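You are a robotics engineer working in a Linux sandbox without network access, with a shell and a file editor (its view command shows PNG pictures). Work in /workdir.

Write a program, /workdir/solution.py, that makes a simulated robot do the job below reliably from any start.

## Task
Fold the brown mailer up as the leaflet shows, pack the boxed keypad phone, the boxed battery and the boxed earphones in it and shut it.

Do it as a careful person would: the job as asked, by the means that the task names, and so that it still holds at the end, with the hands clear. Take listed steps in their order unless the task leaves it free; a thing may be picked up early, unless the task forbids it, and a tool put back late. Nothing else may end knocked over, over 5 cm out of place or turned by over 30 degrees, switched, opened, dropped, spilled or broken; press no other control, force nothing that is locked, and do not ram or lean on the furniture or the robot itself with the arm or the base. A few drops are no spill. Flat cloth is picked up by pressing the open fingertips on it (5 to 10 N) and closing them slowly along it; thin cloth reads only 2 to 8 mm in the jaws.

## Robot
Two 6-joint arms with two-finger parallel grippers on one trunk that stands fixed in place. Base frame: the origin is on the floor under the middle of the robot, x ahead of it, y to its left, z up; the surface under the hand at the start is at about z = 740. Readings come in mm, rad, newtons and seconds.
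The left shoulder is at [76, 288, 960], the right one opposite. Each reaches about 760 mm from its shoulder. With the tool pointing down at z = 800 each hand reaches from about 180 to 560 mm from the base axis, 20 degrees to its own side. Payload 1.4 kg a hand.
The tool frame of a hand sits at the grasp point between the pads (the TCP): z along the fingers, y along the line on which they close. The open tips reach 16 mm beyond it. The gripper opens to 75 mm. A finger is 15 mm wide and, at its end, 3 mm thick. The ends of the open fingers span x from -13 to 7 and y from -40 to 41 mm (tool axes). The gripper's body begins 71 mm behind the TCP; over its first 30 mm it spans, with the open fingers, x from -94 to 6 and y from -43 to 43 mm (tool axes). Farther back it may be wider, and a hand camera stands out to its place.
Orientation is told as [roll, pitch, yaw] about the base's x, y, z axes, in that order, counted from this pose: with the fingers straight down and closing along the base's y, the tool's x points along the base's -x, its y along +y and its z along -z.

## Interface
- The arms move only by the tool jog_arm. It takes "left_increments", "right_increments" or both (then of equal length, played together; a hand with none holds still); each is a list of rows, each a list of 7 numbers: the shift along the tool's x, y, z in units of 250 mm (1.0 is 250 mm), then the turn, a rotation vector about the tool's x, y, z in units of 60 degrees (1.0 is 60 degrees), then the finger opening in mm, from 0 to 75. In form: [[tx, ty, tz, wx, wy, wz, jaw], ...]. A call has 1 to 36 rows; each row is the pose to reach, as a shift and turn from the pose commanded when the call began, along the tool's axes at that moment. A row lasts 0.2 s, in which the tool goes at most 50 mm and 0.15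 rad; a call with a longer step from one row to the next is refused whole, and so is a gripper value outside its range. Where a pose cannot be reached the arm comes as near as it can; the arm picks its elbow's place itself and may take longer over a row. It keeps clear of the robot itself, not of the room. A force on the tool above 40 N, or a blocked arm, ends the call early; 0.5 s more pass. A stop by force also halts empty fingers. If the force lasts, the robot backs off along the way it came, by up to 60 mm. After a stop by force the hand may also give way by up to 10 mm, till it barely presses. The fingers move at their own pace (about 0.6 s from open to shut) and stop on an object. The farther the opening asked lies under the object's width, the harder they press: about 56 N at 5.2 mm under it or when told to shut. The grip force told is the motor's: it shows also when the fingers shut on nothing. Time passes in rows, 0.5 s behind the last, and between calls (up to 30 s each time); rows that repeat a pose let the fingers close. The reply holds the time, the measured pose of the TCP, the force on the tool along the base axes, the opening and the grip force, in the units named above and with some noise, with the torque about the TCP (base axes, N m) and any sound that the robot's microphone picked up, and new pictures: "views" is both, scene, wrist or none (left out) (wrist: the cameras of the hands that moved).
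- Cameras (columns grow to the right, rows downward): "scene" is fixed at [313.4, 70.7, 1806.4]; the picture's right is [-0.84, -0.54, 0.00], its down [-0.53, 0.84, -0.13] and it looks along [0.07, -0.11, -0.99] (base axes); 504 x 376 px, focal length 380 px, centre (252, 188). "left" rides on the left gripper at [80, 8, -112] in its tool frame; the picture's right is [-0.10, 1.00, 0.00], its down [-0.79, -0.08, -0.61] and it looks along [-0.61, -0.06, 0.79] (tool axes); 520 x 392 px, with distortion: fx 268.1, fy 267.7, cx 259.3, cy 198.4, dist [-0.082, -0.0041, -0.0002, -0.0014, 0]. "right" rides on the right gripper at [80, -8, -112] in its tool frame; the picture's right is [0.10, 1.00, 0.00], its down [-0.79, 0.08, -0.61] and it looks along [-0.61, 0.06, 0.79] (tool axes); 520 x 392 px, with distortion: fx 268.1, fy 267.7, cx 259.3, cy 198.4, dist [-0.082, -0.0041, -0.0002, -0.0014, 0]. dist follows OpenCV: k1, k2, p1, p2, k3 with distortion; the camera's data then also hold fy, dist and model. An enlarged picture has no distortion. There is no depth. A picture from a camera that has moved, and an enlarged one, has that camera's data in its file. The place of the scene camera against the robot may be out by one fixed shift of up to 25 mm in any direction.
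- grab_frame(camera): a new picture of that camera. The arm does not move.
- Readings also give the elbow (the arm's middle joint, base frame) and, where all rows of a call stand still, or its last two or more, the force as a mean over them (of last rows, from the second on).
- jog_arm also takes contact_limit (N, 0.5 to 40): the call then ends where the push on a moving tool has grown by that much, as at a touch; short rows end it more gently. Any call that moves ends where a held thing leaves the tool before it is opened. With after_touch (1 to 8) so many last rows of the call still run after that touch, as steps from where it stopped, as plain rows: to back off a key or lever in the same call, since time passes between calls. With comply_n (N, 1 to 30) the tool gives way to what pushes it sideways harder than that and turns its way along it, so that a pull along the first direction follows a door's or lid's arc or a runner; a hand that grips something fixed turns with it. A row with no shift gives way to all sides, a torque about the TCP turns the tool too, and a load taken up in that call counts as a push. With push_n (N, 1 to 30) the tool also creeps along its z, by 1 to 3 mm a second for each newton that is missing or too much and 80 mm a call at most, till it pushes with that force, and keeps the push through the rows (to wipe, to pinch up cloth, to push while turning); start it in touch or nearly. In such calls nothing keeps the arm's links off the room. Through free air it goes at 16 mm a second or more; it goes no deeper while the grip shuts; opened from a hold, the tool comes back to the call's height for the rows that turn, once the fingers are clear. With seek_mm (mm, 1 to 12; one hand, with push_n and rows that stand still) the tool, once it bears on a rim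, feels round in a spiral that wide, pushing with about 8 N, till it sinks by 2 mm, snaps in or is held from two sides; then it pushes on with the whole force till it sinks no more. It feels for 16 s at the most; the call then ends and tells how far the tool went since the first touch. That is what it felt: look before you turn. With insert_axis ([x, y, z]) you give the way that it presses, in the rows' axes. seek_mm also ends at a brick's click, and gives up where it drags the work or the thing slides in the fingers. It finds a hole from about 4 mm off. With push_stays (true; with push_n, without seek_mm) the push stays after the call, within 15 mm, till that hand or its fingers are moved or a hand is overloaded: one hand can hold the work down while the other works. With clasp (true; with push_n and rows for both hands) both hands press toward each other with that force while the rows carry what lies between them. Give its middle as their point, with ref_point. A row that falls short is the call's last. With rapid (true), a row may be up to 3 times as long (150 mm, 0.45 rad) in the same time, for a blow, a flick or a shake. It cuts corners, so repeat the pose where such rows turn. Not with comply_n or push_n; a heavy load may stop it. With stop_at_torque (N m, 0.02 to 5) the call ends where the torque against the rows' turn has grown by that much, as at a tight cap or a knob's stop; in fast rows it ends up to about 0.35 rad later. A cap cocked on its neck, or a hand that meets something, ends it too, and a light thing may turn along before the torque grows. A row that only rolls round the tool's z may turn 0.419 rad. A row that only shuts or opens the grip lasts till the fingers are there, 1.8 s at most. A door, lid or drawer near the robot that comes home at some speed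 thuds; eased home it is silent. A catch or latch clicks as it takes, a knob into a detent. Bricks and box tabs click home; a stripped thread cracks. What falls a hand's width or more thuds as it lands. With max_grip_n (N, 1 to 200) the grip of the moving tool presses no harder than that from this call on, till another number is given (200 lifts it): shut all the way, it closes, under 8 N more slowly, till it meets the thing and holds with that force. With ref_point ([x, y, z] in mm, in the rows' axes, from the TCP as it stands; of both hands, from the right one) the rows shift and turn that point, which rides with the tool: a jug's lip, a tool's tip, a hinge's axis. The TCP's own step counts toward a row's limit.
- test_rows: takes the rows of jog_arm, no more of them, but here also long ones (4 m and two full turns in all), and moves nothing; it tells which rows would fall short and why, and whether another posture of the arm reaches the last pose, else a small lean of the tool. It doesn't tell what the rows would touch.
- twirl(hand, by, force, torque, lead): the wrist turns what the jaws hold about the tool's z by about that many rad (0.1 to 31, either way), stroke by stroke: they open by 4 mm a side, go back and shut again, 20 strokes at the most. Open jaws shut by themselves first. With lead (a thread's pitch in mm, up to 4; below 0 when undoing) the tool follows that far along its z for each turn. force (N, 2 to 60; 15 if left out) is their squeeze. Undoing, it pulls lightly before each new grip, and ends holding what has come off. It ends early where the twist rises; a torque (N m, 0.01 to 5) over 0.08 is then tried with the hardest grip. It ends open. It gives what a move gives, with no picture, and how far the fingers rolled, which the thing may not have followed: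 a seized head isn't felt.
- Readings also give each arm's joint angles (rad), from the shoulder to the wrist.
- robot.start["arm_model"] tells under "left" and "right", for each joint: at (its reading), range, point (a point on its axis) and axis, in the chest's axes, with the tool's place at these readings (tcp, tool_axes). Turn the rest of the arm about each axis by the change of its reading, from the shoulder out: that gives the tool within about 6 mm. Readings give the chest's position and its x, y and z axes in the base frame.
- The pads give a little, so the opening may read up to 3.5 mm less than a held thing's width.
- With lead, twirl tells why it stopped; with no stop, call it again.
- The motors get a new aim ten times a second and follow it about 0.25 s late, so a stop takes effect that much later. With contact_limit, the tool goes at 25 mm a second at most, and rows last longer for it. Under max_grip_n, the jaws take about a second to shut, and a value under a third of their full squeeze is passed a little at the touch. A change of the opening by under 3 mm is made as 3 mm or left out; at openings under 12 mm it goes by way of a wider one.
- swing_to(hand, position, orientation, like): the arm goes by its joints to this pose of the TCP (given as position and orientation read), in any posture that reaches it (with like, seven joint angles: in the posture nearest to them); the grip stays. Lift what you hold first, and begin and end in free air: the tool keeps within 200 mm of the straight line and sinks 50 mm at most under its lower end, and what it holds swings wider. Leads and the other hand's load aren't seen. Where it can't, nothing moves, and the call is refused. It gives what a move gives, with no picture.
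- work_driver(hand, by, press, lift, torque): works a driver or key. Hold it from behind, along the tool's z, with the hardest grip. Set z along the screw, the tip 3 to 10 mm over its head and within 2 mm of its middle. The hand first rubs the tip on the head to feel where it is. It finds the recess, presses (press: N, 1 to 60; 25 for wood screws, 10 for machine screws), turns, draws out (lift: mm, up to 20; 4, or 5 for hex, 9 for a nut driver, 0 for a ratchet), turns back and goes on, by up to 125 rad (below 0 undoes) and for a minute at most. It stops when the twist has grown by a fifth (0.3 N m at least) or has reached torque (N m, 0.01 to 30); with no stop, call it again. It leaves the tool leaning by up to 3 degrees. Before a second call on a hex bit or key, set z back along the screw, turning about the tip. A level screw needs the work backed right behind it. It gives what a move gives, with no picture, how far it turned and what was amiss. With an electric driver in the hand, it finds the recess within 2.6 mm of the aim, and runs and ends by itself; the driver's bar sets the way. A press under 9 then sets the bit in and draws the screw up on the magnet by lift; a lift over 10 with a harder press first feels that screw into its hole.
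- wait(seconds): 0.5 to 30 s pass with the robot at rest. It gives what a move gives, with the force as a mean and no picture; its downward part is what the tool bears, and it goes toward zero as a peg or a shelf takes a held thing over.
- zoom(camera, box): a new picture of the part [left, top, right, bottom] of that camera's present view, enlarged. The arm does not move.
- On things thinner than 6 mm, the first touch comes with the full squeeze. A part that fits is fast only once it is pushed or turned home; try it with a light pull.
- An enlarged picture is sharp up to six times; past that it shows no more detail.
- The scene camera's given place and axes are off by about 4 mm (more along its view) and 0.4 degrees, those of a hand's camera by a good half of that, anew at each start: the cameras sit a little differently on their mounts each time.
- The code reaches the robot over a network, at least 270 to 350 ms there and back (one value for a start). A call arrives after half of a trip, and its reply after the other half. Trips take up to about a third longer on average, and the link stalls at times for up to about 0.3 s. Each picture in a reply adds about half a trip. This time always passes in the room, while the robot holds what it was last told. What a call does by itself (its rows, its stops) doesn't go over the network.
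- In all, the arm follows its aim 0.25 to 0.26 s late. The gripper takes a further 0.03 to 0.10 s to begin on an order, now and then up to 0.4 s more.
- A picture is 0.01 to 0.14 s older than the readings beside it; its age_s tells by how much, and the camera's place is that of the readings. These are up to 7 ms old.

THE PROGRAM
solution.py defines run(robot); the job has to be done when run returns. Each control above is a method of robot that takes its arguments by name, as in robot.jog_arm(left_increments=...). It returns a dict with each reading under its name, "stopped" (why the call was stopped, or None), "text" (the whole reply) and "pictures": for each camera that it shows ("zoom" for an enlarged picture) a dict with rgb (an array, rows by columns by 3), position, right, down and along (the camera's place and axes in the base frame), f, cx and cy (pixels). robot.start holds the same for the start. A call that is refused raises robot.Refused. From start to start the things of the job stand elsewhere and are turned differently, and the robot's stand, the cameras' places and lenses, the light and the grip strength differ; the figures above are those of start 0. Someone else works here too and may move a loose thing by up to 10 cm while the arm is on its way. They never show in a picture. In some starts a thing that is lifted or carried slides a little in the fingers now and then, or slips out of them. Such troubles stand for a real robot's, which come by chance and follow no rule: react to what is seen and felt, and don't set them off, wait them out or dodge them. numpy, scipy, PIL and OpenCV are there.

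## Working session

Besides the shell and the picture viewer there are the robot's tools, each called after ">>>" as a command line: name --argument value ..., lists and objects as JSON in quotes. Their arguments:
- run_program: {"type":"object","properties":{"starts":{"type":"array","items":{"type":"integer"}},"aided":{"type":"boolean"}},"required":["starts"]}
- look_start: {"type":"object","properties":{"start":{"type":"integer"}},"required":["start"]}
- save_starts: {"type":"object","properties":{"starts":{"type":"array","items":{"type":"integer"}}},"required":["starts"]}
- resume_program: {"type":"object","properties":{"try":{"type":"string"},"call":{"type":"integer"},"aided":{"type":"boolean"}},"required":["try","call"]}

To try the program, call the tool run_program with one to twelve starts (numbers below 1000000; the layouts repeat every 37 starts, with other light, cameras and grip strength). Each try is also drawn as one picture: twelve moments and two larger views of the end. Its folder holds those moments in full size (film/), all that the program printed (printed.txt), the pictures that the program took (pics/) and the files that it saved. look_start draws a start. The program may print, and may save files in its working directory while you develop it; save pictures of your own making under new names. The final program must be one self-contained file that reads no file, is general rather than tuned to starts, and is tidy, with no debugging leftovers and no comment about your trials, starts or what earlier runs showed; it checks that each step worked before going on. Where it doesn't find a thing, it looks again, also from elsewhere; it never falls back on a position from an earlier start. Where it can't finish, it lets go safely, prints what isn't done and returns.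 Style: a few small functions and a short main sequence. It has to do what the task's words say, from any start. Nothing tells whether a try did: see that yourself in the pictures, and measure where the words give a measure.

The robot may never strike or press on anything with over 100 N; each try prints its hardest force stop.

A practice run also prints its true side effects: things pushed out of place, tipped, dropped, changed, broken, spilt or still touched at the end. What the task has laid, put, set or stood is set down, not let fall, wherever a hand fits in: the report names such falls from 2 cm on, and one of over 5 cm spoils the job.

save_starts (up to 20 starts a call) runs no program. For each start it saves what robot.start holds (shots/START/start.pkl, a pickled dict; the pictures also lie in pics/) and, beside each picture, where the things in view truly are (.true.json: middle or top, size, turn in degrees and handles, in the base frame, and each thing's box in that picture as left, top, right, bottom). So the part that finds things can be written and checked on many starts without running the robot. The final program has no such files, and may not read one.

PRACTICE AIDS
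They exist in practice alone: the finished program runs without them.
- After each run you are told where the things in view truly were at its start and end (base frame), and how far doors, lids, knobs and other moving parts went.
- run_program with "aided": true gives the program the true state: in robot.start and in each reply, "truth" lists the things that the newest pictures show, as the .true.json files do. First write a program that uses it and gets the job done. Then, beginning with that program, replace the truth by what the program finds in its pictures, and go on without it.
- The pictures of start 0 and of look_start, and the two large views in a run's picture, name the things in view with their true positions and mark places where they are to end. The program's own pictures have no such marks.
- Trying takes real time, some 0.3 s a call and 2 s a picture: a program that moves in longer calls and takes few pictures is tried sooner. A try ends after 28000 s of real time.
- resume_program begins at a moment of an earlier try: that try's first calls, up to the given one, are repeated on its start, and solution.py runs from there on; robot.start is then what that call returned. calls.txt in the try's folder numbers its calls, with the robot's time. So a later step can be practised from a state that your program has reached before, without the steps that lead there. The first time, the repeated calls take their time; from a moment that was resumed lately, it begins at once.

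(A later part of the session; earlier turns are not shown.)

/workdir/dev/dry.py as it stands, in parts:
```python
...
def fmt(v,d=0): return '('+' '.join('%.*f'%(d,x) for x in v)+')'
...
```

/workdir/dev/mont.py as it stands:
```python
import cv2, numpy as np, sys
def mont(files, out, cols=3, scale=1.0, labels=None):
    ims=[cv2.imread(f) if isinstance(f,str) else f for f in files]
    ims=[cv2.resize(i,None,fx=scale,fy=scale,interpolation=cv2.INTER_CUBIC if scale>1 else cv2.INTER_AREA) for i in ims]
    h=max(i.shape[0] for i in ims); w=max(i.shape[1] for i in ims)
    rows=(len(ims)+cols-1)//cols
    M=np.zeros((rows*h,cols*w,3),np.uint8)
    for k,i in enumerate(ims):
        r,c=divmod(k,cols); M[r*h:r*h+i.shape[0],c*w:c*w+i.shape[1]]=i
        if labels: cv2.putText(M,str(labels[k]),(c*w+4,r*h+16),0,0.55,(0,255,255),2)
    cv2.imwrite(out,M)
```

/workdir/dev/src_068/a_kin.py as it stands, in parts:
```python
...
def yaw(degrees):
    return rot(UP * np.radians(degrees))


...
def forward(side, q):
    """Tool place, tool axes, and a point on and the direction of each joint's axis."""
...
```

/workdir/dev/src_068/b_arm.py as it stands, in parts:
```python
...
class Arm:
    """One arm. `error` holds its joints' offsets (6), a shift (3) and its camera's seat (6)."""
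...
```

```bash
cd /workdir; for s in 23 25 27; do echo "=== $s"; cat runs/068_start$s/notes.txt | cut -c1-200 | head -75; done
```

```text
=== 23
## 0 finding the mailer
9 seen [[116, 122, 204, 152, 186, 179, 161], [177, 227, 168, 95, 92, 192, 105]] M(359 -262) h9 t0 
   real 86
== checkpoint s0 10 t=0
## 1 laying it out
45 hover phone (653 -227 740) 160 True M(293 -280) h5 t0 
46 grip r(307 13 14) F(0.5 -0.1 -0.7) w53.4 g53  
49 down r(181 193 15) F(3.0 0.8 -4.7) w53.4 g54 M(291 -281) h5 t0 
91 found 221 (283.9 -269.1) 4.4 M(294 -272) h5 t0 
  STOP 93 stopped in row 3 (right hand): the force on the tool passed its limit at 40 N (the readings are from
93 TROUBLE an arm met something unforeseen @lay_out:1580 place_blank:875 stroke:838 drag:828 move:708 l(75 130 7) F(0.0 0.0 0.0) r(-5 209 8) F(0.0 -0.0 0.0)  
103 found 225 (283.9 -270.8) 4.5  
123 hover phone (555 -420 740) 175 True  
124 grip r(261 170 13) F(-0.1 0.1 -0.6) w53.4 g53  
127 down r(241 205 13) F(0.2 -0.2 -1.7) w53.4 g53  
182 found 232 (375.5 -153.2) 10.5 M(385 -153) h11 t0 
186 found 272 (415.6 -115.6) 5.2 M(425 -116) h5 t0 
   real 703
== checkpoint s1 186 t=0
## 2 raising the back wall
187  see 392 (414.2 -115.6) 5.2 /(425 -116) 5 bac=-0.1/None
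190  see 399 (431.4 -101.0) 3.2 /(442 -101) 3 bac=-0.0/None
197  see 169 (432.3 -101.4) 2.9 /(442 -102) 3 beL=6.4/6.8
201 3 l(111 93 11) F(0.8 -4.4 3.2) w75.0 g0 M(444 -102) h2 t0 beL=31.4 bac=7.6
211 pried l(84 91 45) F(-4.6 -5.8 4.7) w75.0 g0 M(443 -103) h2 t0 beL=25.5 bac=61.3
213  see 115 (433.2 -101.8) 2.0 /(443 -103) 2 bac=24.2/24.4 beL=13.9/14.3
216  see 260 (432.9 -101.8) 2.0 /(443 -103) 2 bac=23.9/None
  STOP 218 stopped in row 8 (left hand): the arm was blocked; the commanded pose is now the measured one
218 TROUBLE an arm met something unforeseen @raise_wall:1100 push_back:1048 move:708 l(123 189 71) F(0.0 0.0 0.0) r(-20 64 52) F(0.0 -0.0 0.0)  beL=14.3 bac=24.2
  STOP 221 stopped in row 2 (left hand): the arm was blocked; the commanded pose is now the measured one
228  see 285 (431.1 -104.3) 2.0 /(443 -103) 2 
228 found 285 (431.1 -104.3) 2.0  
229  see 266 (432.7 -102.6) 2.0 /(443 -103) 2 bac=24.0/None
  STOP 231 stopped in row 8 (left hand): the arm was blocked; the commanded pose is now the measured one
231 TROUBLE an arm met something unforeseen @raise_wall:1100 push_back:1048 move:708 l(124 191 76) F(0.0 0.0 0.0) r(-23 64 55) F(0.0 -0.0 0.0)  
  STOP 234 stopped in row 2 (left hand): the arm was blocked (forearm on something outside); the commanded pose
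241  see 285 (431.1 -104.4) 2.0 /(443 -103) 2 
241 found 285 (431.1 -104.4) 2.0  
242  see 267 (432.6 -102.4) 2.0 /(443 -103) 2 bac=23.9/None
  STOP 244 stopped in row 8 (left hand): the arm was blocked; the commanded pose is now the measured one
244 TROUBLE an arm met something unforeseen @raise_wall:1100 push_back:1048 move:708 l(125 190 76) F(0.0 0.0 0.0) r(-22 65 53) F(0.0 -0.0 0.0)  
  STOP 247 stopped in row 3 (left hand): the arm was blocked; the commanded pose is now the measured one
254  see 282 (431.0 -104.2) 2.0 /(443 -103) 2 
254 found 282 (431.0 -104.2) 2.0  
255  see 264 (432.8 -102.7) 2.0 /(443 -103) 2 bac=23.9/None
  STOP 257 stopped in row 8 (left hand): the arm was blocked; the commanded pose is now the measured one
257 TROUBLE an arm met something unforeseen @raise_wall:1100 push_back:1048 move:708 l(123 190 76) F(0.0 0.0 0.0) r(-22 66 56) F(0.0 -0.0 0.0)  
  STOP 260 stopped in row 2 (left hand): the arm was blocked; the commanded pose is now the measured one
267  see 281 (431.0 -104.2) 2.0 /(443 -103) 2 
267 found 281 (431.0 -104.2) 2.0  
268  see 260 (432.7 -102.5) 2.0 /(443 -103) 2 bac=23.9/None
  STOP 270 stopped in row 8 (left hand): the arm was blocked; the commanded pose is now the measured one
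270 TROUBLE an arm met something unforeseen @raise_wall:1100 push_back:1048 move:708 l(126 189 75) F(0.0 0.0 0.0) r(-26 63 55) F(0.0 -0.0 0.0)  
  STOP 273 stopped in row 3 (left hand): the arm was blocked; the commanded pose is now the measured one
280  see 284 (431.2 -104.1) 2.0 /(443 -103) 2 
280 found 284 (431.2 -104.1) 2.0  
281  see 263 (432.5 -102.7) 2.0 /(443 -103) 2 bac=23.9/None
  STOP 283 stopped in row 8 (left hand): the arm was blocked; the commanded pose is now the measured one
283 TROUBLE an arm met something unforeseen @raise_wall:1100 push_back:1048 move:708 l(122 191 74) F(0.0 0.0 0.0) r(-24 68 55) F(0.0 -0.0 0.0)  
  STOP 286 stopped in row 2 (left hand): the arm was blocked; the commanded pose is now the measured one
293  see 284 (431.1 -104.0) 2.0 /(443 -103) 2 
293 found 284 (431.1 -104.0) 2.0  
294  see 261 (432.7 -102.1) 2.0 /(443 -103) 2 bac=24.0/None
  STOP 296 stopped in row 8 (left hand): the arm was blocked; the commanded pose is now the measured one
296 TROUBLE an arm met something unforeseen @raise_wall:1100 push_back:1048 move:708 l(128 187 76) F(0.0 0.0 0.0) r(-25 63 55) F(0.0 -0.0 0.0)  
  STOP 299 stopped in row 2 (left hand): the arm was blocked; the commanded pose is now the measured one
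FAILED raising the back wall
=== 25
## 0 finding the mailer
9 seen [[118, 151, 98, 48, 67, 54, 161], [92, 103, 177, 123, 144, 266, 156]] M(378 -311) h-69 t0 
   real 84
== checkpoint s0 10 t=0
## 1 laying it out
23 hover phone (627 -155 740) 142 False  
28 hover phone (631 -150 740) 142 False  
33 hover phone (631 -150 740) 141 False  
39 found 260 (423.1 -221.1) -35.1 M(426 -222) h-35 t0 
43 found 253 (447.0 -195.1) -24.7 M(450 -194) h-25 t0 
47 found 234 (450.1 -179.7) -17.9 M(453 -179) h-18 t0 
51 found 223 (451.6 -170.4) -12.5 M(455 -169) h-13 t0 
55 found 243 (454.6 -161.8) -6.3 M(457 -160) h-6 t0 
   real 353
== checkpoint s1 55 t=0
## 2 raising the back wall
56  see 397 (453.2 -161.4) -6.4 /(457 -160) -6 bac=-0.1/None
59  see 351 (457.2 -158.4) -3.4 /(460 -157) -3 bac=-0.1/None
62  see 365 (458.0 -157.4) -2.4 /(461 -156) -2 bac=-0.1/None
69  see 160 (459.5 -157.5) -2.7 /(461 -156) -3 beL=4.5/4.8
76  see 165 (460.3 -158.2) -3.2 /(462 -157) -3 beL=28.9/29.6
80 3 l(108 93 11) F(0.8 -4.2 3.5) w75.0 g0 M(464 -157) h-4 t0 beL=33.5 bac=7.6
100 pried l(85 89 47) F(-0.0 0.3 0.3) w75.0 g0  bac=0.2
102  see 164 (462.1 -159.3) -4.4 /(464 -157) -4 bac=-0.0/0.2 beL=30.9/32.4
105  see 405 (461.2 -158.4) -4.5 /(464 -157) -4 bac=-0.1/None
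108  see 392 (461.4 -157.4) -2.6 /(465 -156) -3 bac=-0.1/None
112 3 l(111 91 14) F(0.5 -3.8 3.1) w75.0 g0 M(467 -157) h-4 t0 beL=73.6 bac=5.7
134 pried l(83 90 45) F(-0.1 -1.3 0.6) w75.0 g0  beL=90.8 bac=0.2
136  see 175 (464.0 -159.3) -4.3 /(467 -157) -4 bac=-0.1/0.0 beL=96.0/53.6
139  see 390 (464.1 -158.0) -4.2 /(467 -157) -4 bac=-0.1/None
142  see 384 (462.8 -157.8) -2.2 /(466 -155) -2 bac=-0.2/None
149  see 181 (463.5 -157.1) -2.0 /(466 -155) -2 beR=10.4/10.9
153 3 r(109 94 8) F(0.2 -3.7 3.4) w75.0 g0 M(467 -155) h-1 t0 beR=30.3 bac=5 beL=53.4
165 pried r(86 91 45) F(-0.7 -3.3 6.5) w75.0 g0 M(468 -154) h-1 t0 beR=23.9 bac=60.7
167  see 94 (466.7 -155.5) -0.6 /(468 -154) -1 bac=27.4/27.2 beR=13.1/13.8
170  see 258 (464.4 -156.2) -1.0 /(468 -154) -1 bac=26.7/None
  STOP 172 stopped in row 10 (left hand): the arm was blocked; the commanded pose is now the measured one
172 TROUBLE an arm met something unforeseen @raise_wall:1100 push_back:1048 move:708 l(160 186 59) F(0.0 0.0 0.0) r(-27 37 39) F(0.0 -0.0 0.0)  wL=-0.5 bac=27 beR=13.8
  STOP 175 stopped in row 3 (left hand): the arm was blocked; the commanded pose is now the measured one
  STOP 176 stopped in row 4 (left hand): the arm was blocked; the commanded pose is now the measured one
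182  see 225 (462.6 -158.3) -0.9 /(468 -154) -1 
182 found 225 (462.6 -158.3) -0.9  
183  see 259 (464.2 -156.5) -1.0 /(468 -154) -1 bac=26.6/None
189 55 l(141 110 90) F(-0.6 -1.6 1.3) r(-33 24 2) F(2.2 -0.2 -15.3) M(468 -155) h-1 t0 wL=10.8 bac=49.5 lid=2.6
192 75 l(102 108 117) F(-2.4 -1.2 0.5) r(-33 24 3) F(3.1 -0.2 -14.3) M(469 -155) h-1 t0 wL=9.5 bac=69 lid=5.3
195 95 l(52 108 129) F(-2.1 -0.4 -0.8) r(-34 24 4) F(4.8 -0.3 -13.3)  wL=6.9 bac=92.8
201 122 l(-1 110 109) F(-0.2 -0.9 -0.6) r(-31 24 5) F(5.2 -0.6 -11.1)  fro=1.3 bac=42.9 wL=26.1
  STOP 202 stopped in row 13 (left hand): the arm was blocked; the commanded pose is now the measured one
202 TROUBLE an arm met something unforeseen @raise_wall:1100 push_back:1053 move:708 l(140 173 103) F(0.0 0.0 0.0) r(-24 24 7) F(0.0 -0.0 0.0) M(470 -155) h-1 t0 wL=23.6 bac=39.6
  STOP 205 stopped in row 2 (left hand): the arm was blocked; the commanded pose is now the measured one
  STOP 206 stopped in row 3 (left hand): the arm was blocked; the commanded pose is now the measured one
212  see 118 (458.9 -157.4) -0.7 /(470 -155) -1 
212 found 118 (458.9 -157.4) -0.7  lid=-0.1
213  see 229 (466.9 -155.3) -1.4 /(470 -155) -1 bac=40.3/None
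  STOP 215 stopped in row 10 (left hand): the arm was blocked; the commanded pose is now the measured one
215 TROUBLE an arm met something unforeseen @raise_wall:1100 push_back:1048 move:708 l(144 180 84) F(0.0 0.0 0.0) r(-27 34 37) F(0.0 -0.0 0.0)  
  STOP 218 stopped in row 2 (left hand): the arm was blocked; the commanded pose is now the measured one
225  see 210 (466.4 -158.2) -1.2 /(470 -155) -1 
225 found 210 (466.4 -158.2) -1.2  
226  see 227 (466.9 -156.9) -1.3 /(470 -155) -1 bac=39.8/None
  STOP 228 stopped in row 9 (left hand): the arm was blocked; the commanded pose is now the measured one
228 TROUBLE an arm met something unforeseen @raise_wall:1100 push_back:1048 move:708 l(142 186 89) F(0.0 0.0 0.0) r(-27 39 41) F(0.0 -0.0 0.0)  
  STOP 231 stopped in row 2 (left hand): the arm was blocked; the commanded pose is now the measured one
238  see 212 (466.2 -157.9) -1.2 /(470 -155) -1 
238 found 212 (466.2 -157.9) -1.2  
239  see 229 (466.8 -156.9) -1.4 /(470 -155) -1 bac=39.8/None
244 55 l(142 107 98) F(-0.0 -1.3 -0.2) r(-34 24 2) F(2.4 -0.2 -15.5)  wL=26.9 bac=47.1
247 75 l(101 110 115) F(-1.2 -0.9 0.3) r(-34 24 3) F(3.4 -0.3 -14.7)  wL=31.1 bac=65.1 lid=0.8
250 95 l(55 108 129) F(-1.8 -1.5 -0.6) r(-34 24 4) F(4.9 -0.2 -13.1)  wL=39 bac=84.5 lid=2.9
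254 122 l(-3 108 108) F(-0.6 -1.0 -0.9) r(-31 24 5) F(3.3 -0.3 -9.2) M(471 -155) h-1 t0 bac=43.5 wL=26.8
  STOP 255 stopped in row 13 (left hand): the arm was blocked; the commanded pose is now the measured one
255 TROUBLE an arm met something unforeseen @raise_wall:1100 push_back:1053 move:708 l(139 175 100) F(0.0 0.0 0.0) r(-25 23 7) F(0.0 -0.0 0.0) M(472 -155) h-1 t0 wL=23.6 bac=39.3
  STOP 257 stopped in row 4 (left hand): the arm was blocked; the commanded pose is now the measured one
FAILED raising the back wall
=== 27
## 0 finding the mailer
9 seen [[174, 163, 164, 144, 126, 112, 114], [196, 113, 123, 229, 104, 173, 244]] M(437 -188) h-92 t0 
   real 88
== checkpoint s0 10 t=0
## 1 laying it out
21 hover phone (627 -10 740) 44 True  
22 grip r(-183 -195 14) F(-0.1 -0.3 -0.8) w53.4 g51  
25 down r(359 42 13) F(0.2 -2.9 -4.7) w53.4 g51  
29 hover earphones (212 -310 740) 147 True  
30 grip r(128 212 11) F(0.4 -0.6 1.3) w44.2 g51  
33 down r(361 137 29) F(1.1 2.2 -6.7) w44.2 g50  
40 found 277 (416.2 -79.7) -33.6 M(427 -79) h-34 t0 beR=1.2 feR=1.4 bac=-1.3 fro=-1.3 lid=1.1
44 found 260 (378.9 -35.7) -8.4 M(390 -35) h-8 t1 fro=0.2
48 found 255 (396.2 -47.9) -2.5 M(407 -46) h-3 t0 
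   real 280
== checkpoint s1 48 t=0
## 2 raising the back wall
49  see 368 (395.9 -47.6) -2.5 /(407 -46) -3 bac=-0.1/None
52  see 361 (410.5 -53.9) 2.2 /(422 -53) 2 bac=-0.2/None
59  see 162 (412.6 -54.0) 1.6 /(422 -54) 2 beL=20.6/21.7
63 3 l(113 92 12) F(0.6 -3.7 3.7) w75.0 g0 M(425 -55) h0 t0 beL=33.9 bac=8.8 lid=-0.3
77 pried l(84 91 45) F(-4.9 -6.2 4.5) w75.0 g0 M(424 -54) h0 t0 beL=45.8 bac=59.6
79  see 141 (414.0 -55.3) 0.3 /(424 -54) 0 bac=23.2/23.6 beL=21.0/23.1
82  see 263 (413.7 -54.8) 0.4 /(424 -54) 0 bac=22.9/None
  STOP 84 stopped in row 7 (left hand): the arm was blocked; the commanded pose is now the measured one
84 TROUBLE an arm met something unforeseen @raise_wall:1100 push_back:1048 move:708 l(74 187 94) F(0.0 0.0 0.0) r(-21 94 67) F(0.0 -0.0 0.0)  beL=23
  STOP 87 stopped in row 2 (left hand): the arm was blocked; the commanded pose is now the measured one
94  see 254 (412.7 -54.5) 0.4 /(424 -54) 0 
94 found 254 (412.7 -54.5) 0.4  
95  see 267 (413.6 -55.2) 0.4 /(424 -54) 0 bac=22.9/None
  STOP 97 stopped in row 7 (left hand): the arm was blocked; the commanded pose is now the measured one
97 TROUBLE an arm met something unforeseen @raise_wall:1100 push_back:1048 move:708 l(77 195 98) F(0.0 0.0 0.0) r(-18 100 74) F(0.0 -0.0 0.0)  
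  STOP 100 stopped in row 2 (left hand): the arm was blocked; the commanded pose is now the measured one
107  see 254 (412.7 -54.5) 0.4 /(424 -54) 0 
107 found 254 (412.7 -54.5) 0.4  
108  see 268 (413.5 -55.3) 0.4 /(424 -54) 0 bac=22.9/None
  STOP 110 stopped in row 7 (left hand): the arm was blocked; the commanded pose is now the measured one
110 TROUBLE an arm met something unforeseen @raise_wall:1100 push_back:1048 move:708 l(78 188 96) F(0.0 0.0 0.0) r(-19 94 69) F(0.0 -0.0 0.0)  
  STOP 113 stopped in row 2 (left hand): the arm was blocked; the commanded pose is now the measured one
120  see 254 (412.6 -54.5) 0.4 /(424 -54) 0 
120 found 254 (412.6 -54.5) 0.4  
121  see 264 (413.6 -55.1) 0.4 /(424 -54) 0 bac=22.9/None
  STOP 123 stopped in row 7 (left hand): the arm was blocked; the commanded pose is now the measured one
123 TROUBLE an arm met something unforeseen @raise_wall:1100 push_back:1048 move:708 l(74 193 97) F(0.0 0.0 0.0) r(-16 97 75) F(0.0 -0.0 0.0)  
  STOP 126 stopped in row 2 (left hand): the arm was blocked; the commanded pose is now the measured one
133  see 253 (412.5 -54.6) 0.4 /(424 -54) 0 
133 found 253 (412.5 -54.6) 0.4  
134  see 260 (413.5 -55.0) 0.4 /(424 -54) 0 bac=23.0/None
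  STOP 136 stopped in row 7 (left hand): the arm was blocked; the commanded pose is now the measured one
136 TROUBLE an arm met something unforeseen @raise_wall:1100 push_back:1048 move:708 l(77 188 97) F(0.0 0.0 0.0) r(-20 96 70) F(0.0 -0.0 0.0)  
  STOP 139 stopped in row 3 (left hand): the force on the tool passed its limit at 40 N (the readings are from 
146  see 254 (412.6 -54.5) 0.4 /(424 -54) 0 
146 found 254 (412.6 -54.5) 0.4  
147  see 257 (413.4 -55.0) 0.4 /(424 -54) 0 bac=23.0/None
  STOP 149 stopped in row 7 (left hand): the arm was blocked; the commanded pose is now the measured one
149 TROUBLE an arm met something unforeseen @raise_wall:1100 push_back:1048 move:708 l(76 194 94) F(0.0 0.0 0.0) r(-18 99 73) F(0.0 -0.0 0.0)  
  STOP 151 stopped in row 4 (left hand): the arm was blocked; the commanded pose is now the measured one
159  see 253 (412.6 -54.6) 0.4 /(424 -54) 0 
159 found 253 (412.6 -54.6) 0.4  
160  see 266 (413.6 -55.1) 0.4 /(424 -54) 0 bac=22.9/None
  STOP 162 stopped in row 7 (left hand): the arm was blocked; the commanded pose is now the measured one
162 TROUBLE an arm met something unforeseen @raise_wall:1100 push_back:1048 move:708 l(78 193 99) F(0.0 0.0 0.0) r(-19 99 73) F(0.0 -0.0 0.0)  
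  STOP 165 stopped in row 2 (left hand): the arm was blocked; the commanded pose is now the measured one
FAILED raising the back wall
```

View /workdir/runs/068_start27/film.png

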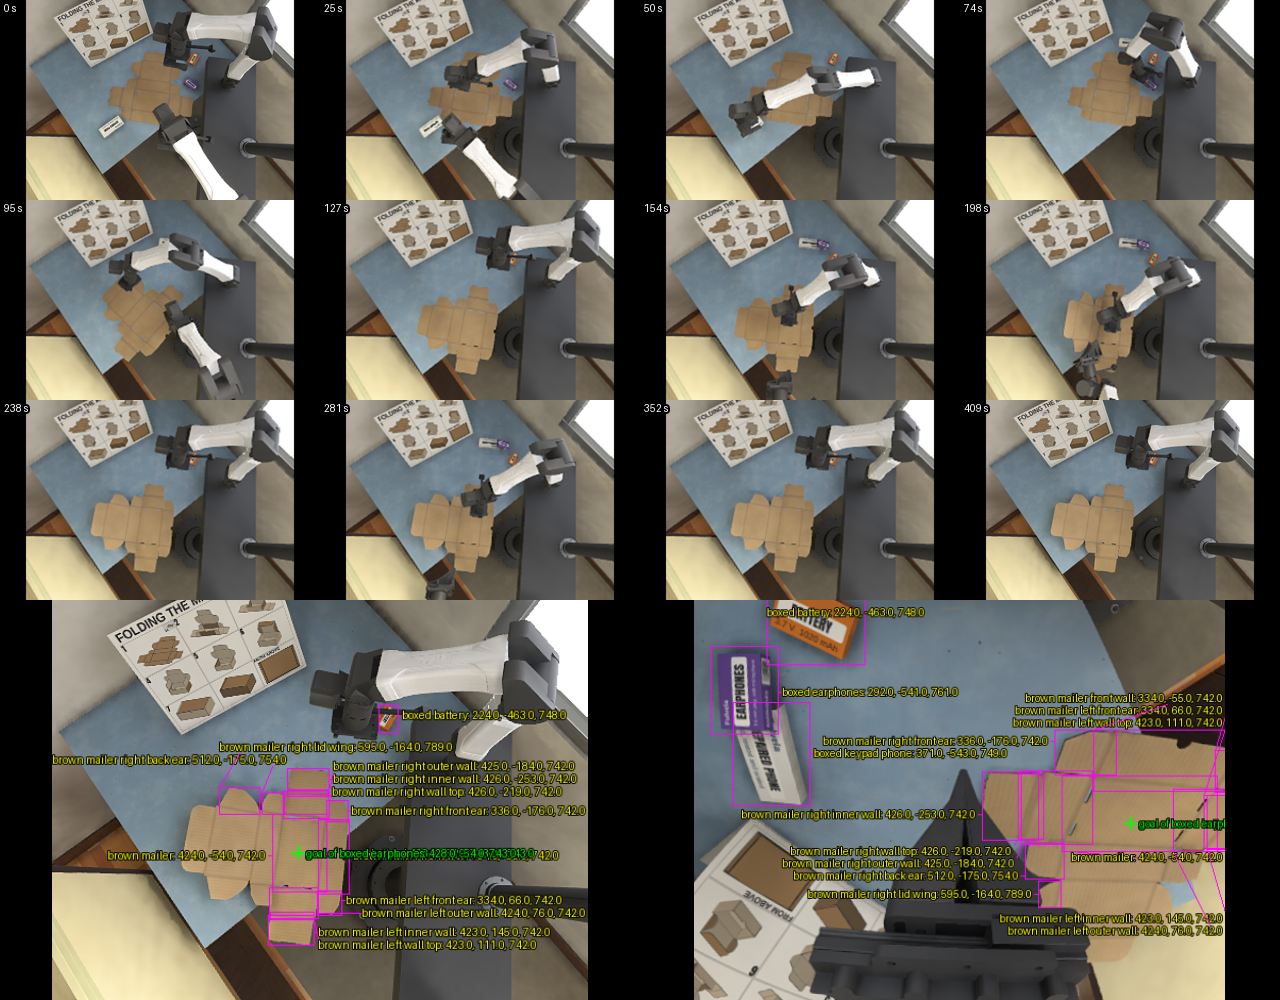

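```bash
cd /workdir; cat dev/tr.py; cat dev/vw.py; grep -h "STOP" runs/068_start2[357]/notes.txt | cut -c1-140 | sort | uniq -c | sort -rn | head -5; python - <<'E'
import pickle
for s,ns in ((27,(83,84,85,86,87)),(23,(217,218,221)),(25,(171,172,202))):
    L=pickle.load(open(f'/workdir/runs/068_start{s}/log.pkl','rb'))
    for r in L:
        if r['n'] in ns: print(s,r['n'],r['left_position'],r['left_orientation'],r['left_joint angles'],r['left_elbow'],r['left_force'],r['stopped'])
E
```

```text
# python dev/tr.py RUN from to side panels... : tip in the TRUE box frame (uses the last checkpoint's arm errors)
import sys,glob,pickle,os
sys.path.insert(0,'/workdir/dev')
from dry import *
run=glob.glob('/workdir/runs/%s*'%sys.argv[1].replace(':','_start'))[0]; L=pickle.load(open(run+'/log.pkl','rb'))
a,b=map(int,sys.argv[2:4]); sides=[{'l':1,'r':-1}[c] for c in sys.argv[4]]
cks=sorted((pickle.load(open(f,'rb')) for f in glob.glob(run+'/ck_*.pkl')),key=lambda d:abs(d['n']-a)); ck=cks[0]
TN={'front wall':'front','back wall':'back','lid':'lid','tuck flap':'tuck','front ear':'front ear','back ear':'back ear','outer wall':'outer','wall top':'rim','inner wall':'inner','lid wing':'wing'}
def angles(r):
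    out={}
    for t in r.get('truth') or []:
        if 'now' in t:
            w=t['name'].split()[2:]; s={'left':1,'right':-1}.get(w[0],0); out[short((TN[' '.join(w[abs(s):])],s))]=t['now']
    return out
box=Mailer(0,0,0); vars(box).update(ck['box'])
for r in L:
    if a<=r['n']<=b and 'left_position' in r:
        s=''
        for side in sides:
            arm=Arm(side,r); arm.error=ck['arms'][side]['error']; arm.read(r,True)
            s+=' %s%s w%.0f'%(NAME[side][0],fmt(box.local(side,arm.tip())),arm.width)
        A=angles(r); M=[t for t in r.get('truth') or [] if t['name']=='brown mailer']
        print(r['n'],'%.0fs'%r['time'],s,' '.join('%s=%s'%(k,A.get(k)) for k in sys.argv[5:]),'M%s %d'%(fmt(M[0]['centre'][:2]),(M[0]['yaw']+270)%360-180) if M else '',r.get('heard') or '')
# python dev/vw.py RUN:START n1 n2 ... : montage of pictures (and warmth)
import sys,glob,pickle; sys.path.insert(0,'/workdir/dev')
from dry import *
run=glob.glob('/workdir/runs/%s*'%sys.argv[1].replace(':','_start'))[0]; ims=[]
for n in sys.argv[2:]:
    r=pickle.load(open(run+'/p%04d.pkl'%int(n),'rb'))
    for k,p in r['pictures'].items():
        im=cv2.resize(np.uint8(p['rgb']),(520,392)); cv2.putText(im,'%s %s'%(n,k),(5,20),0,.6,(255,255,0),2); ims.append(im)
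while len(ims)%3: ims.append(0*ims[0])
cv2.imwrite('/workdir/dev/a.png',np.vstack([np.hstack(ims[i:i+3]) for i in range(0,len(ims),3)])[...,::-1])
      1   STOP 97 stopped in row 7 (left hand): the arm was blocked; the commanded pose is now the measured one
      1   STOP 93 stopped in row 3 (right hand): the force on the tool passed its limit at 40 N (the readings are from
      1   STOP 87 stopped in row 2 (left hand): the arm was blocked; the commanded pose is now the measured one
      1   STOP 84 stopped in row 7 (left hand): the arm was blocked; the commanded pose is now the measured one
      1   STOP 299 stopped in row 2 (left hand): the arm was blocked; the commanded pose is now the measured one
27 83 [400.3, 158.3, 899.2] [-0.833, -0.187, 0.078] [0.049, 0.344, 0.0, 1.967, 0.511, 0.77, 0.182] [169.1, 295.0, 1209.2] [1.0, -0.7, -1.0] None
27 84 [489.6, 152.5, 850.8] [-1.124, -0.112, 0.166] [-0.014, 0.794, 0.0, 1.656, 0.286, 0.485, 0.328] [267.9, 302.9, 1145.1] [1.9, 0.6, -1.2] stopped in row 7 (left hand): the arm was blocked; the commanded pose is now the measured one
27 85 [489.7, 152.5, 850.6] [-1.124, -0.112, 0.168] [-0.014, 0.794, 0.0, 1.656, 0.284, 0.485, 0.33] [267.9, 302.9, 1145.1] [0.3, -0.7, 0.8] None
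27 86 [456.8, 164.4, 903.7] [-1.104, 0.056, 0.11] [-0.04, 0.723, 0.0, 1.534, 0.801, 0.466, 0.155] [254.0, 307.9, 1158.1] [-2.7, -6.3, -4.7] None
27 87 [451.5, 164.1, 905.1] [-1.104, 0.063, 0.112] [-0.04, 0.705, 0.0, 1.559, 0.799, 0.468, 0.159] [250.9, 308.1, 1160.9] [-1.4, -0.7, -1.1] stopped in row 2 (left hand): the arm was blocked; the commanded pose is now the measured one
23 217 [414.6, 107.5, 883.7] [-0.752, -0.146, 0.091] [0.206, 0.424, 0.0, 1.892, 0.431, 0.899, 0.379] [186.0, 274.2, 1201.0] [0.9, -0.9, -0.4] None
23 218 [558.1, 103.9, 811.8] [-1.156, -0.063, 0.253] [0.077, 1.063, 0.0, 1.382, 0.024, 0.539, 0.681] [310.0, 281.1, 1089.2] [0.7, 0.0, -0.8] stopped in row 8 (left hand): the arm was blocked; the commanded pose is now the measured one
23 221 [514.8, 118.0, 857.5] [-1.12, 0.076, 0.192] [0.054, 0.909, 0.0, 1.431, 0.391, 0.492, 0.541] [287.9, 288.0, 1122.0] [-0.3, 0.0, 0.9] stopped in row 2 (left hand): the arm was blocked; the commanded pose is now the measured one
25 171 [446.4, 54.8, 892.6] [-0.798, -0.197, 0.052] [0.304, 0.538, 0.0, 1.709, 0.391, 0.899, 0.452] [207.8, 254.0, 1187.1] [1.3, -0.4, 0.2] None
25 172 [621.3, 41.6, 808.2] [-1.306, -0.089, 0.244] [0.164, 1.395, 0.0, 0.871, -0.122, 0.504, 0.965] [336.0, 254.1, 1006.1] [4.5, -0.7, -2.5] stopped in row 10 (left hand): the arm was blocked; the commanded pose is now the measured one
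25 202 [602.7, 29.3, 851.0] [-1.309, -0.061, 0.089] [0.185, 1.398, 0.0, 0.646, 0.276, 0.387, 0.796] [335.1, 248.2, 1005.0] [3.2, 0.3, -0.4] stopped in row 13 (left hand): the arm was blocked; the commanded pose is now the measured one
```

```bash
cd /workdir; cat > /tmp/blk.py <<'E'
import sys,pickle,glob; sys.path.insert(0,'/workdir/dev')
from dry import *
for s in (27,23,25):
    run=f'/workdir/runs/068_start{s}'; L=pickle.load(open(run+'/log.pkl','rb')); ck=pickle.load(open(run+'/ck_s1.pkl','rb')); t=ck['rest']['_t']
    print(s,t['heading'],t['middle'],{k:fmt(ck['rest'][k]['place'][:2]) for k in('flat','middle','far','near')})
    for r in L:
        if r.get('stopped') and 'left' in r['stopped'] and r['n']<240:
            a=Arm(1,r); p,R,P,H=forward(1,a.q+ck['arms'][1]['error'][:6])
            T=lambda v:fmt((v-t['middle'])@yaw(t['heading']))
            print(r['n'],'tcp',T(p),'J6',T(p+R@[-44,0,-166]),'J4',T(P[3]),'J3',T(P[2]),'cam',T(p+R@[80,0,-121]),'body',T(p+R@[-80,0,-72]),r['stopped'][30:90])
E
python /tmp/blk.py; python - <<'E'
import cv2,numpy as np
ims=[cv2.resize(cv2.imread(f'/workdir/shots/{k}/pics/000_scene.png'),None,fx=1.2,fy=1.2) for k in (23,25,27,0,1,5)]
cv2.imwrite('/workdir/dev/a.png',np.vstack([np.hstack(ims[:3]),np.hstack(ims[3:])]))
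E
```

```text
27 -56 [ 508. -332.  740.] {'flat': '(412 -55)', 'middle': '(412 -55)', 'far': '(465 -19)', 'near': '(431 -42)'}
84 tcp (-413 250 103) J6 (-529 346 185) J4 (-544 324 255) J3 (-658 156 404) cam (-544 218 155) body (-438 347 143) the arm was blocked; the commanded pose is now the measured 
87 tcp (-445 224 160) J6 (-548 338 236) J4 (-549 336 310) J3 (-671 144 420) cam (-573 209 227) body (-461 327 187) the arm was blocked; the commanded pose is now the measured 
97 tcp (-417 256 108) J6 (-535 345 196) J4 (-550 321 265) J3 (-663 150 412) cam (-548 219 158) body (-443 350 154) the arm was blocked; the commanded pose is now the measured 
100 tcp (-448 233 174) J6 (-555 336 259) J4 (-561 328 332) J3 (-682 131 433) cam (-576 208 237) body (-467 332 210) the arm was blocked; the commanded pose is now the measured 
110 tcp (-410 254 106) J6 (-529 347 189) J4 (-545 323 258) J3 (-659 154 406) cam (-542 220 155) body (-437 349 148) the arm was blocked; the commanded pose is now the measured 
113 tcp (-444 228 167) J6 (-550 337 247) J4 (-554 332 321) J3 (-676 138 426) cam (-573 208 231) body (-462 329 198) the arm was blocked; the commanded pose is now the measured 
123 tcp (-417 253 107) J6 (-533 345 194) J4 (-548 323 264) J3 (-662 152 409) cam (-548 219 158) body (-442 348 152) the arm was blocked; the commanded pose is now the measured 
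126 tcp (-446 227 164) J6 (-548 338 247) J4 (-550 335 321) J3 (-674 140 424) cam (-572 209 234) body (-462 329 195) the arm was blocked; the commanded pose is now the measured 
136 tcp (-410 253 106) J6 (-529 346 189) J4 (-545 323 258) J3 (-659 154 406) cam (-543 219 155) body (-437 349 149) the arm was blocked; the commanded pose is now the measured 
139 tcp (-444 229 169) J6 (-551 338 249) J4 (-555 331 323) J3 (-677 137 428) cam (-574 209 232) body (-463 330 201) the force on the tool passed its limit at 40 N (the readings
149 tcp (-416 255 104) J6 (-534 345 190) J4 (-550 322 259) J3 (-662 153 409) cam (-547 219 154) body (-443 349 148) the arm was blocked; the commanded pose is now the measured 
151 tcp (-440 232 147) J6 (-545 339 230) J4 (-549 332 303) J3 (-670 144 420) cam (-566 210 214) body (-458 333 179) the arm was blocked; the commanded pose is now the measured 
162 tcp (-414 256 109) J6 (-532 345 197) J4 (-548 322 265) J3 (-662 150 411) cam (-546 220 159) body (-441 350 155) the arm was blocked; the commanded pose is now the measured 
165 tcp (-445 231 169) J6 (-550 338 253) J4 (-554 332 327) J3 (-677 136 428) cam (-572 209 236) body (-463 331 202) the arm was blocked; the commanded pose is now the measured 
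23 -45 [ 540. -396.  740.] {'flat': '(435 -97)', 'middle': '(435 -97)', 'far': '(479 -53)', 'near': '(450 -81)'}
218 tcp (-340 366 77) J6 (-451 479 143) J4 (-488 448 200) J3 (-642 316 349) cam (-478 352 118) body (-357 467 110) the arm was blocked; the commanded pose is now the measured 
221 tcp (-380 346 123) J6 (-477 471 188) J4 (-500 451 255) J3 (-662 305 383) cam (-513 345 178) body (-388 451 146) the arm was blocked; the commanded pose is now the measured 
231 tcp (-340 367 83) J6 (-452 479 149) J4 (-489 448 205) J3 (-644 314 353) cam (-479 353 122) body (-357 468 116) the arm was blocked; the commanded pose is now the measured 
234 tcp (-373 348 121) J6 (-471 472 187) J4 (-496 451 254) J3 (-659 306 379) cam (-507 346 178) body (-382 452 145) the arm was blocked (forearm on something outside); the comm
25 -45 [ 588. -428.  740.] {'flat': '(458 -154)', 'middle': '(458 -154)', 'far': '(502 -110)', 'near': '(473 -138)'}
172 tcp (-312 353 64) J6 (-427 472 112) J4 (-476 437 155) J3 (-661 305 265) cam (-454 344 94) body (-331 457 87)  the arm was blocked; the commanded pose is now the measured
175 tcp (-352 336 101) J6 (-456 465 150) J4 (-496 435 204) J3 (-676 300 319) cam (-491 338 143) body (-363 442 118) the arm was blocked; the commanded pose is now the measured 
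176 tcp (-405 328 110) J6 (-496 454 183) J4 (-521 434 251) J3 (-698 293 361) cam (-537 329 169) body (-409 432 139) the arm was blocked; the commanded pose is now the measured 
202 tcp (-317 331 109) J6 (-412 468 153) J4 (-455 439 206) J3 (-657 300 265) cam (-458 345 140) body (-319 437 129)  the arm was blocked; the commanded pose is now the measured
205 tcp (-360 314 140) J6 (-441 459 184) J4 (-470 440 249) J3 (-669 297 309) cam (-496 339 183) body (-354 421 153) the arm was blocked; the commanded pose is now the measured 
206 tcp (-391 312 144) J6 (-467 454 202) J4 (-485 441 273) J3 (-681 295 335) cam (-524 335 197) body (-382 417 163) the arm was blocked; the commanded pose is now the measured 
215 tcp (-317 342 90) J6 (-423 468 138) J4 (-469 436 186) J3 (-661 301 279) cam (-459 342 120) body (-327 446 113)  the arm was blocked; the commanded pose is now the measured
218 tcp (-354 324 122) J6 (-445 462 170) J4 (-480 437 231) J3 (-672 298 315) cam (-492 338 166) body (-355 431 138) the arm was blocked; the commanded pose is now the measured 
228 tcp (-321 343 95) J6 (-427 468 146) J4 (-473 436 195) J3 (-664 301 288) cam (-463 343 126) body (-332 447 121) the arm was blocked; the commanded pose is now the measured 
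231 tcp (-359 324 127) J6 (-450 460 179) J4 (-483 437 241) J3 (-675 296 323) cam (-496 337 173) body (-360 430 145) the arm was blocked; the commanded pose is now the measured 
```

View /workdir/dev/a.png

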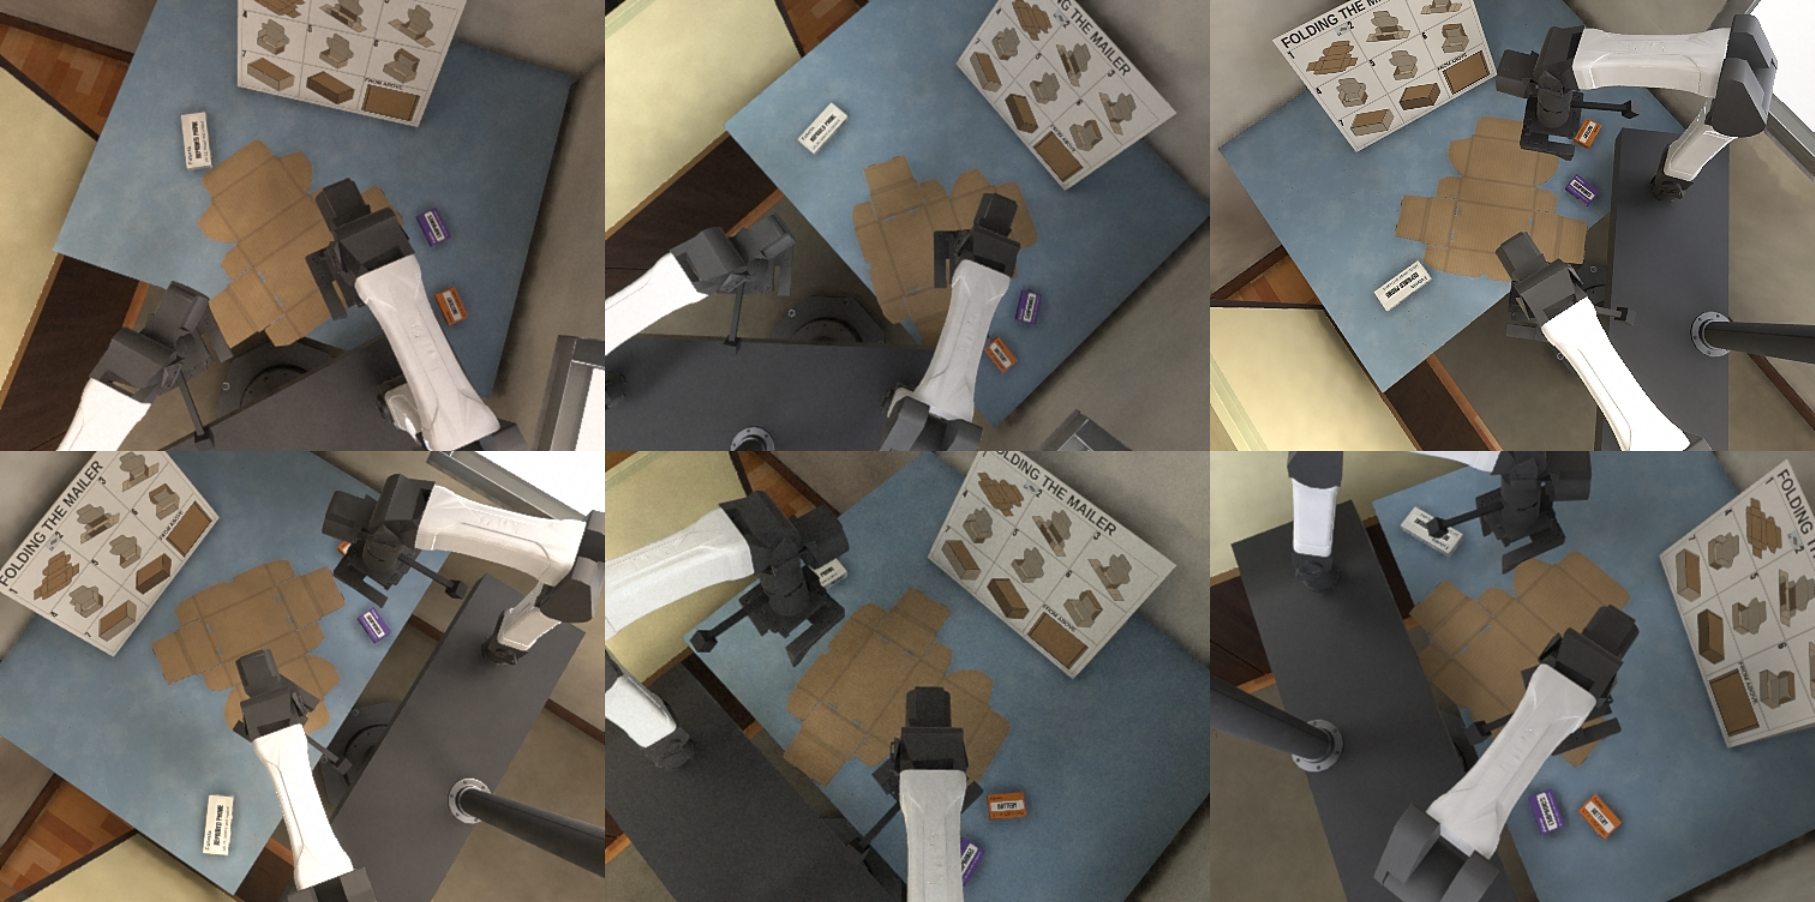

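```bash
cd /workdir; python - <<'E'
import sys,pickle; sys.path.insert(0,'/workdir/dev')
from dry import *
run='/workdir/runs/068_start41'; L=pickle.load(open(run+'/log.pkl','rb')); ck=pickle.load(open(run+'/ck_s8.pkl','rb')); t=ck['rest']['_t']; print(t, ck['rest']['_g'])
for r in L:
    if 484<=r['n']<=504 and 'right_position' in r:
        a=Arm(-1,r); p,R,P,H=forward(-1,a.q+ck['arms'][-1]['error'][:6])
        print(r['n'],'tcp',fmt(p),'z',fmt(R[:,2],2),'x',fmt(R[:,0],2),'J6',fmt(p+R@[-44,0,-166]),'cam',fmt(p+R@[80,0,-121]),'body',fmt(p+R@[-80,0,-72]),r['right_force'],r['right_grip_width'],(r['stopped'] or '')[:200])
E
python dev/vw.py 068:41 486 499 ; cp dev/a.png dev/b.png; python dev/vw.py 068:24 494 505 ; ls runs/068_start24/*.pkl | tail -42 | head -12; grep -n "hover" runs/068_start24/notes.txt | head -4
```

```text
{'heading': 1, 'middle': array([484.,  68., 740.]), 'leaflet': (np.int64(11), array([612., 108., 740.]))} [(None, 179.75865936279297), (array([ 300., -335.,  740.]), 45), (array([ 420., -305.,  740.]), 0)]
484 tcp (391 -191 891) z (0.15 0.70 -0.70) x (-0.99 0.05 -0.16) J6 (409 -309 1013) cam (294 -271 962) body (459 -245 954) [0.1, -1.1, 0.7] 0.0 
485 tcp (262 -330 915) z (0.00 0.00 -1.00) x (-1.00 -0.00 -0.00) J6 (306 -330 1081) cam (182 -330 1036) body (342 -330 987) [4.0, 0.5, 0.0] 67.8 
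486 tcp (286 -336 833) z (0.29 0.28 -0.92) x (-0.65 -0.65 -0.40) J6 (267 -354 1003) cam (200 -422 912) body (318 -305 932) [1.7, 0.2, 0.6] 67.8 
487 tcp (281 -355 809) z (0.23 0.14 -0.96) x (-0.73 -0.63 -0.26) J6 (275 -350 981) cam (195 -422 904) body (323 -314 900) [0.0, 1.2, 2.0] 67.8 stopped in row 5 (right hand): the force on the tool passed its limit at 52 N (the readings are from after the stop); the commanded pose is now the measured one
488 tcp (285 -353 809) z (0.25 0.16 -0.96) x (-0.71 -0.64 -0.29) J6 (276 -351 981) cam (198 -423 902) body (325 -313 901) [-0.5, 2.0, 3.5] 67.8 
489 tcp (285 -353 809) z (0.25 0.16 -0.96) x (-0.71 -0.64 -0.29) J6 (276 -351 981) cam (198 -423 902) body (325 -313 901) [0.4, 2.3, 4.0] 67.8 
490 tcp (285 -353 809) z (0.25 0.16 -0.96) x (-0.71 -0.64 -0.29) J6 (276 -351 981) cam (198 -423 902) body (325 -313 901) [0.7, 3.3, 3.8] 67.8 
491 tcp (285 -353 809) z (0.25 0.16 -0.96) x (-0.71 -0.64 -0.29) J6 (276 -351 981) cam (198 -423 902) body (325 -313 901) [-0.5, 2.9, 3.2] 67.8 
492 tcp (285 -353 809) z (0.25 0.16 -0.96) x (-0.71 -0.64 -0.29) J6 (276 -351 981) cam (199 -423 902) body (325 -313 901) [0.3, 3.0, 5.6] 74.8 
493 tcp (286 -353 934) z (0.26 0.19 -0.95) x (-0.69 -0.65 -0.32) J6 (273 -355 1105) cam (199 -427 1023) body (322 -314 1028) [-1.7, 0.8, -2.3] 74.8 
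494 tcp (283 -197 924) z (0.27 0.18 -0.95) x (-0.69 -0.65 -0.32) J6 (268 -198 1095) cam (195 -271 1013) body (318 -158 1018) [1.1, -0.9, 0.6] 74.8 
495 tcp (263 -329 911) z (0.03 0.03 -1.00) x (-1.00 -0.03 -0.03) J6 (302 -332 1078) cam (180 -335 1029) body (341 -329 985) [-3.4, 2.2, -1.6] 0.0 
496 tcp (264 -329 911) z (0.03 0.03 -1.00) x (-1.00 -0.03 -0.03) J6 (302 -332 1078) cam (180 -335 1029) body (341 -328 985) [-0.7, 1.2, -0.6] 0.0 
498 tcp (263 -330 911) z (0.03 0.03 -1.00) x (-1.00 -0.03 -0.03) J6 (302 -333 1078) cam (180 -336 1029) body (341 -330 985) [0.2, 0.4, -0.5] 67.8 
499 tcp (295 -337 832) z (0.03 0.02 -1.00) x (-0.69 -0.72 -0.04) J6 (320 -309 999) cam (236 -397 950) body (348 -281 907) [1.5, 0.0, -0.6] 67.8 
500 tcp (298 -332 758) z (0.03 0.03 -1.00) x (-0.68 -0.73 -0.04) J6 (322 -305 926) cam (239 -394 875) body (350 -276 833) [-0.8, 0.2, 0.2] 43.2 
501 tcp (293 -333 788) z (0.02 0.03 -1.00) x (-0.68 -0.73 -0.04) J6 (319 -306 956) cam (236 -395 907) body (346 -277 863) [0.4, 0.2, -4.0] 43.2 
502 tcp (298 -332 783) z (0.04 0.03 -1.00) x (-0.68 -0.73 -0.04) J6 (322 -304 951) cam (239 -394 901) body (350 -275 859) [-2.4, 0.1, 1.5] 43.2 
503 tcp (298 -330 757) z (0.04 0.03 -1.00) x (-0.68 -0.73 -0.04) J6 (322 -303 925) cam (239 -392 875) body (350 -274 833) [0.5, 0.5, 0.6] 43.2 
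504 tcp (294 -331 831) z (0.03 0.02 -1.00) x (-0.69 -0.73 -0.03) J6 (320 -303 998) cam (236 -392 949) body (347 -274 906) [0.0, 0.4, -1.8] 53.2 
runs/068_start24/p0507.pkl
runs/068_start24/p0508.pkl
runs/068_start24/p0510.pkl
runs/068_start24/p0512.pkl
runs/068_start24/p0513.pkl
runs/068_start24/p0514.pkl
runs/068_start24/p0516.pkl
runs/068_start24/p0518.pkl
runs/068_start24/p0519.pkl
runs/068_start24/p0521.pkl
runs/068_start24/p0523.pkl
runs/068_start24/p0524.pkl
6:20 hover phone (406 358 740) 129 True  
9:28 hover battery (340 -272 740) 134 True  
153:494 hover phone (400 410 740) 0 False  rR=90.5
158:505 hover phone (397 403 740) 180 False  
```

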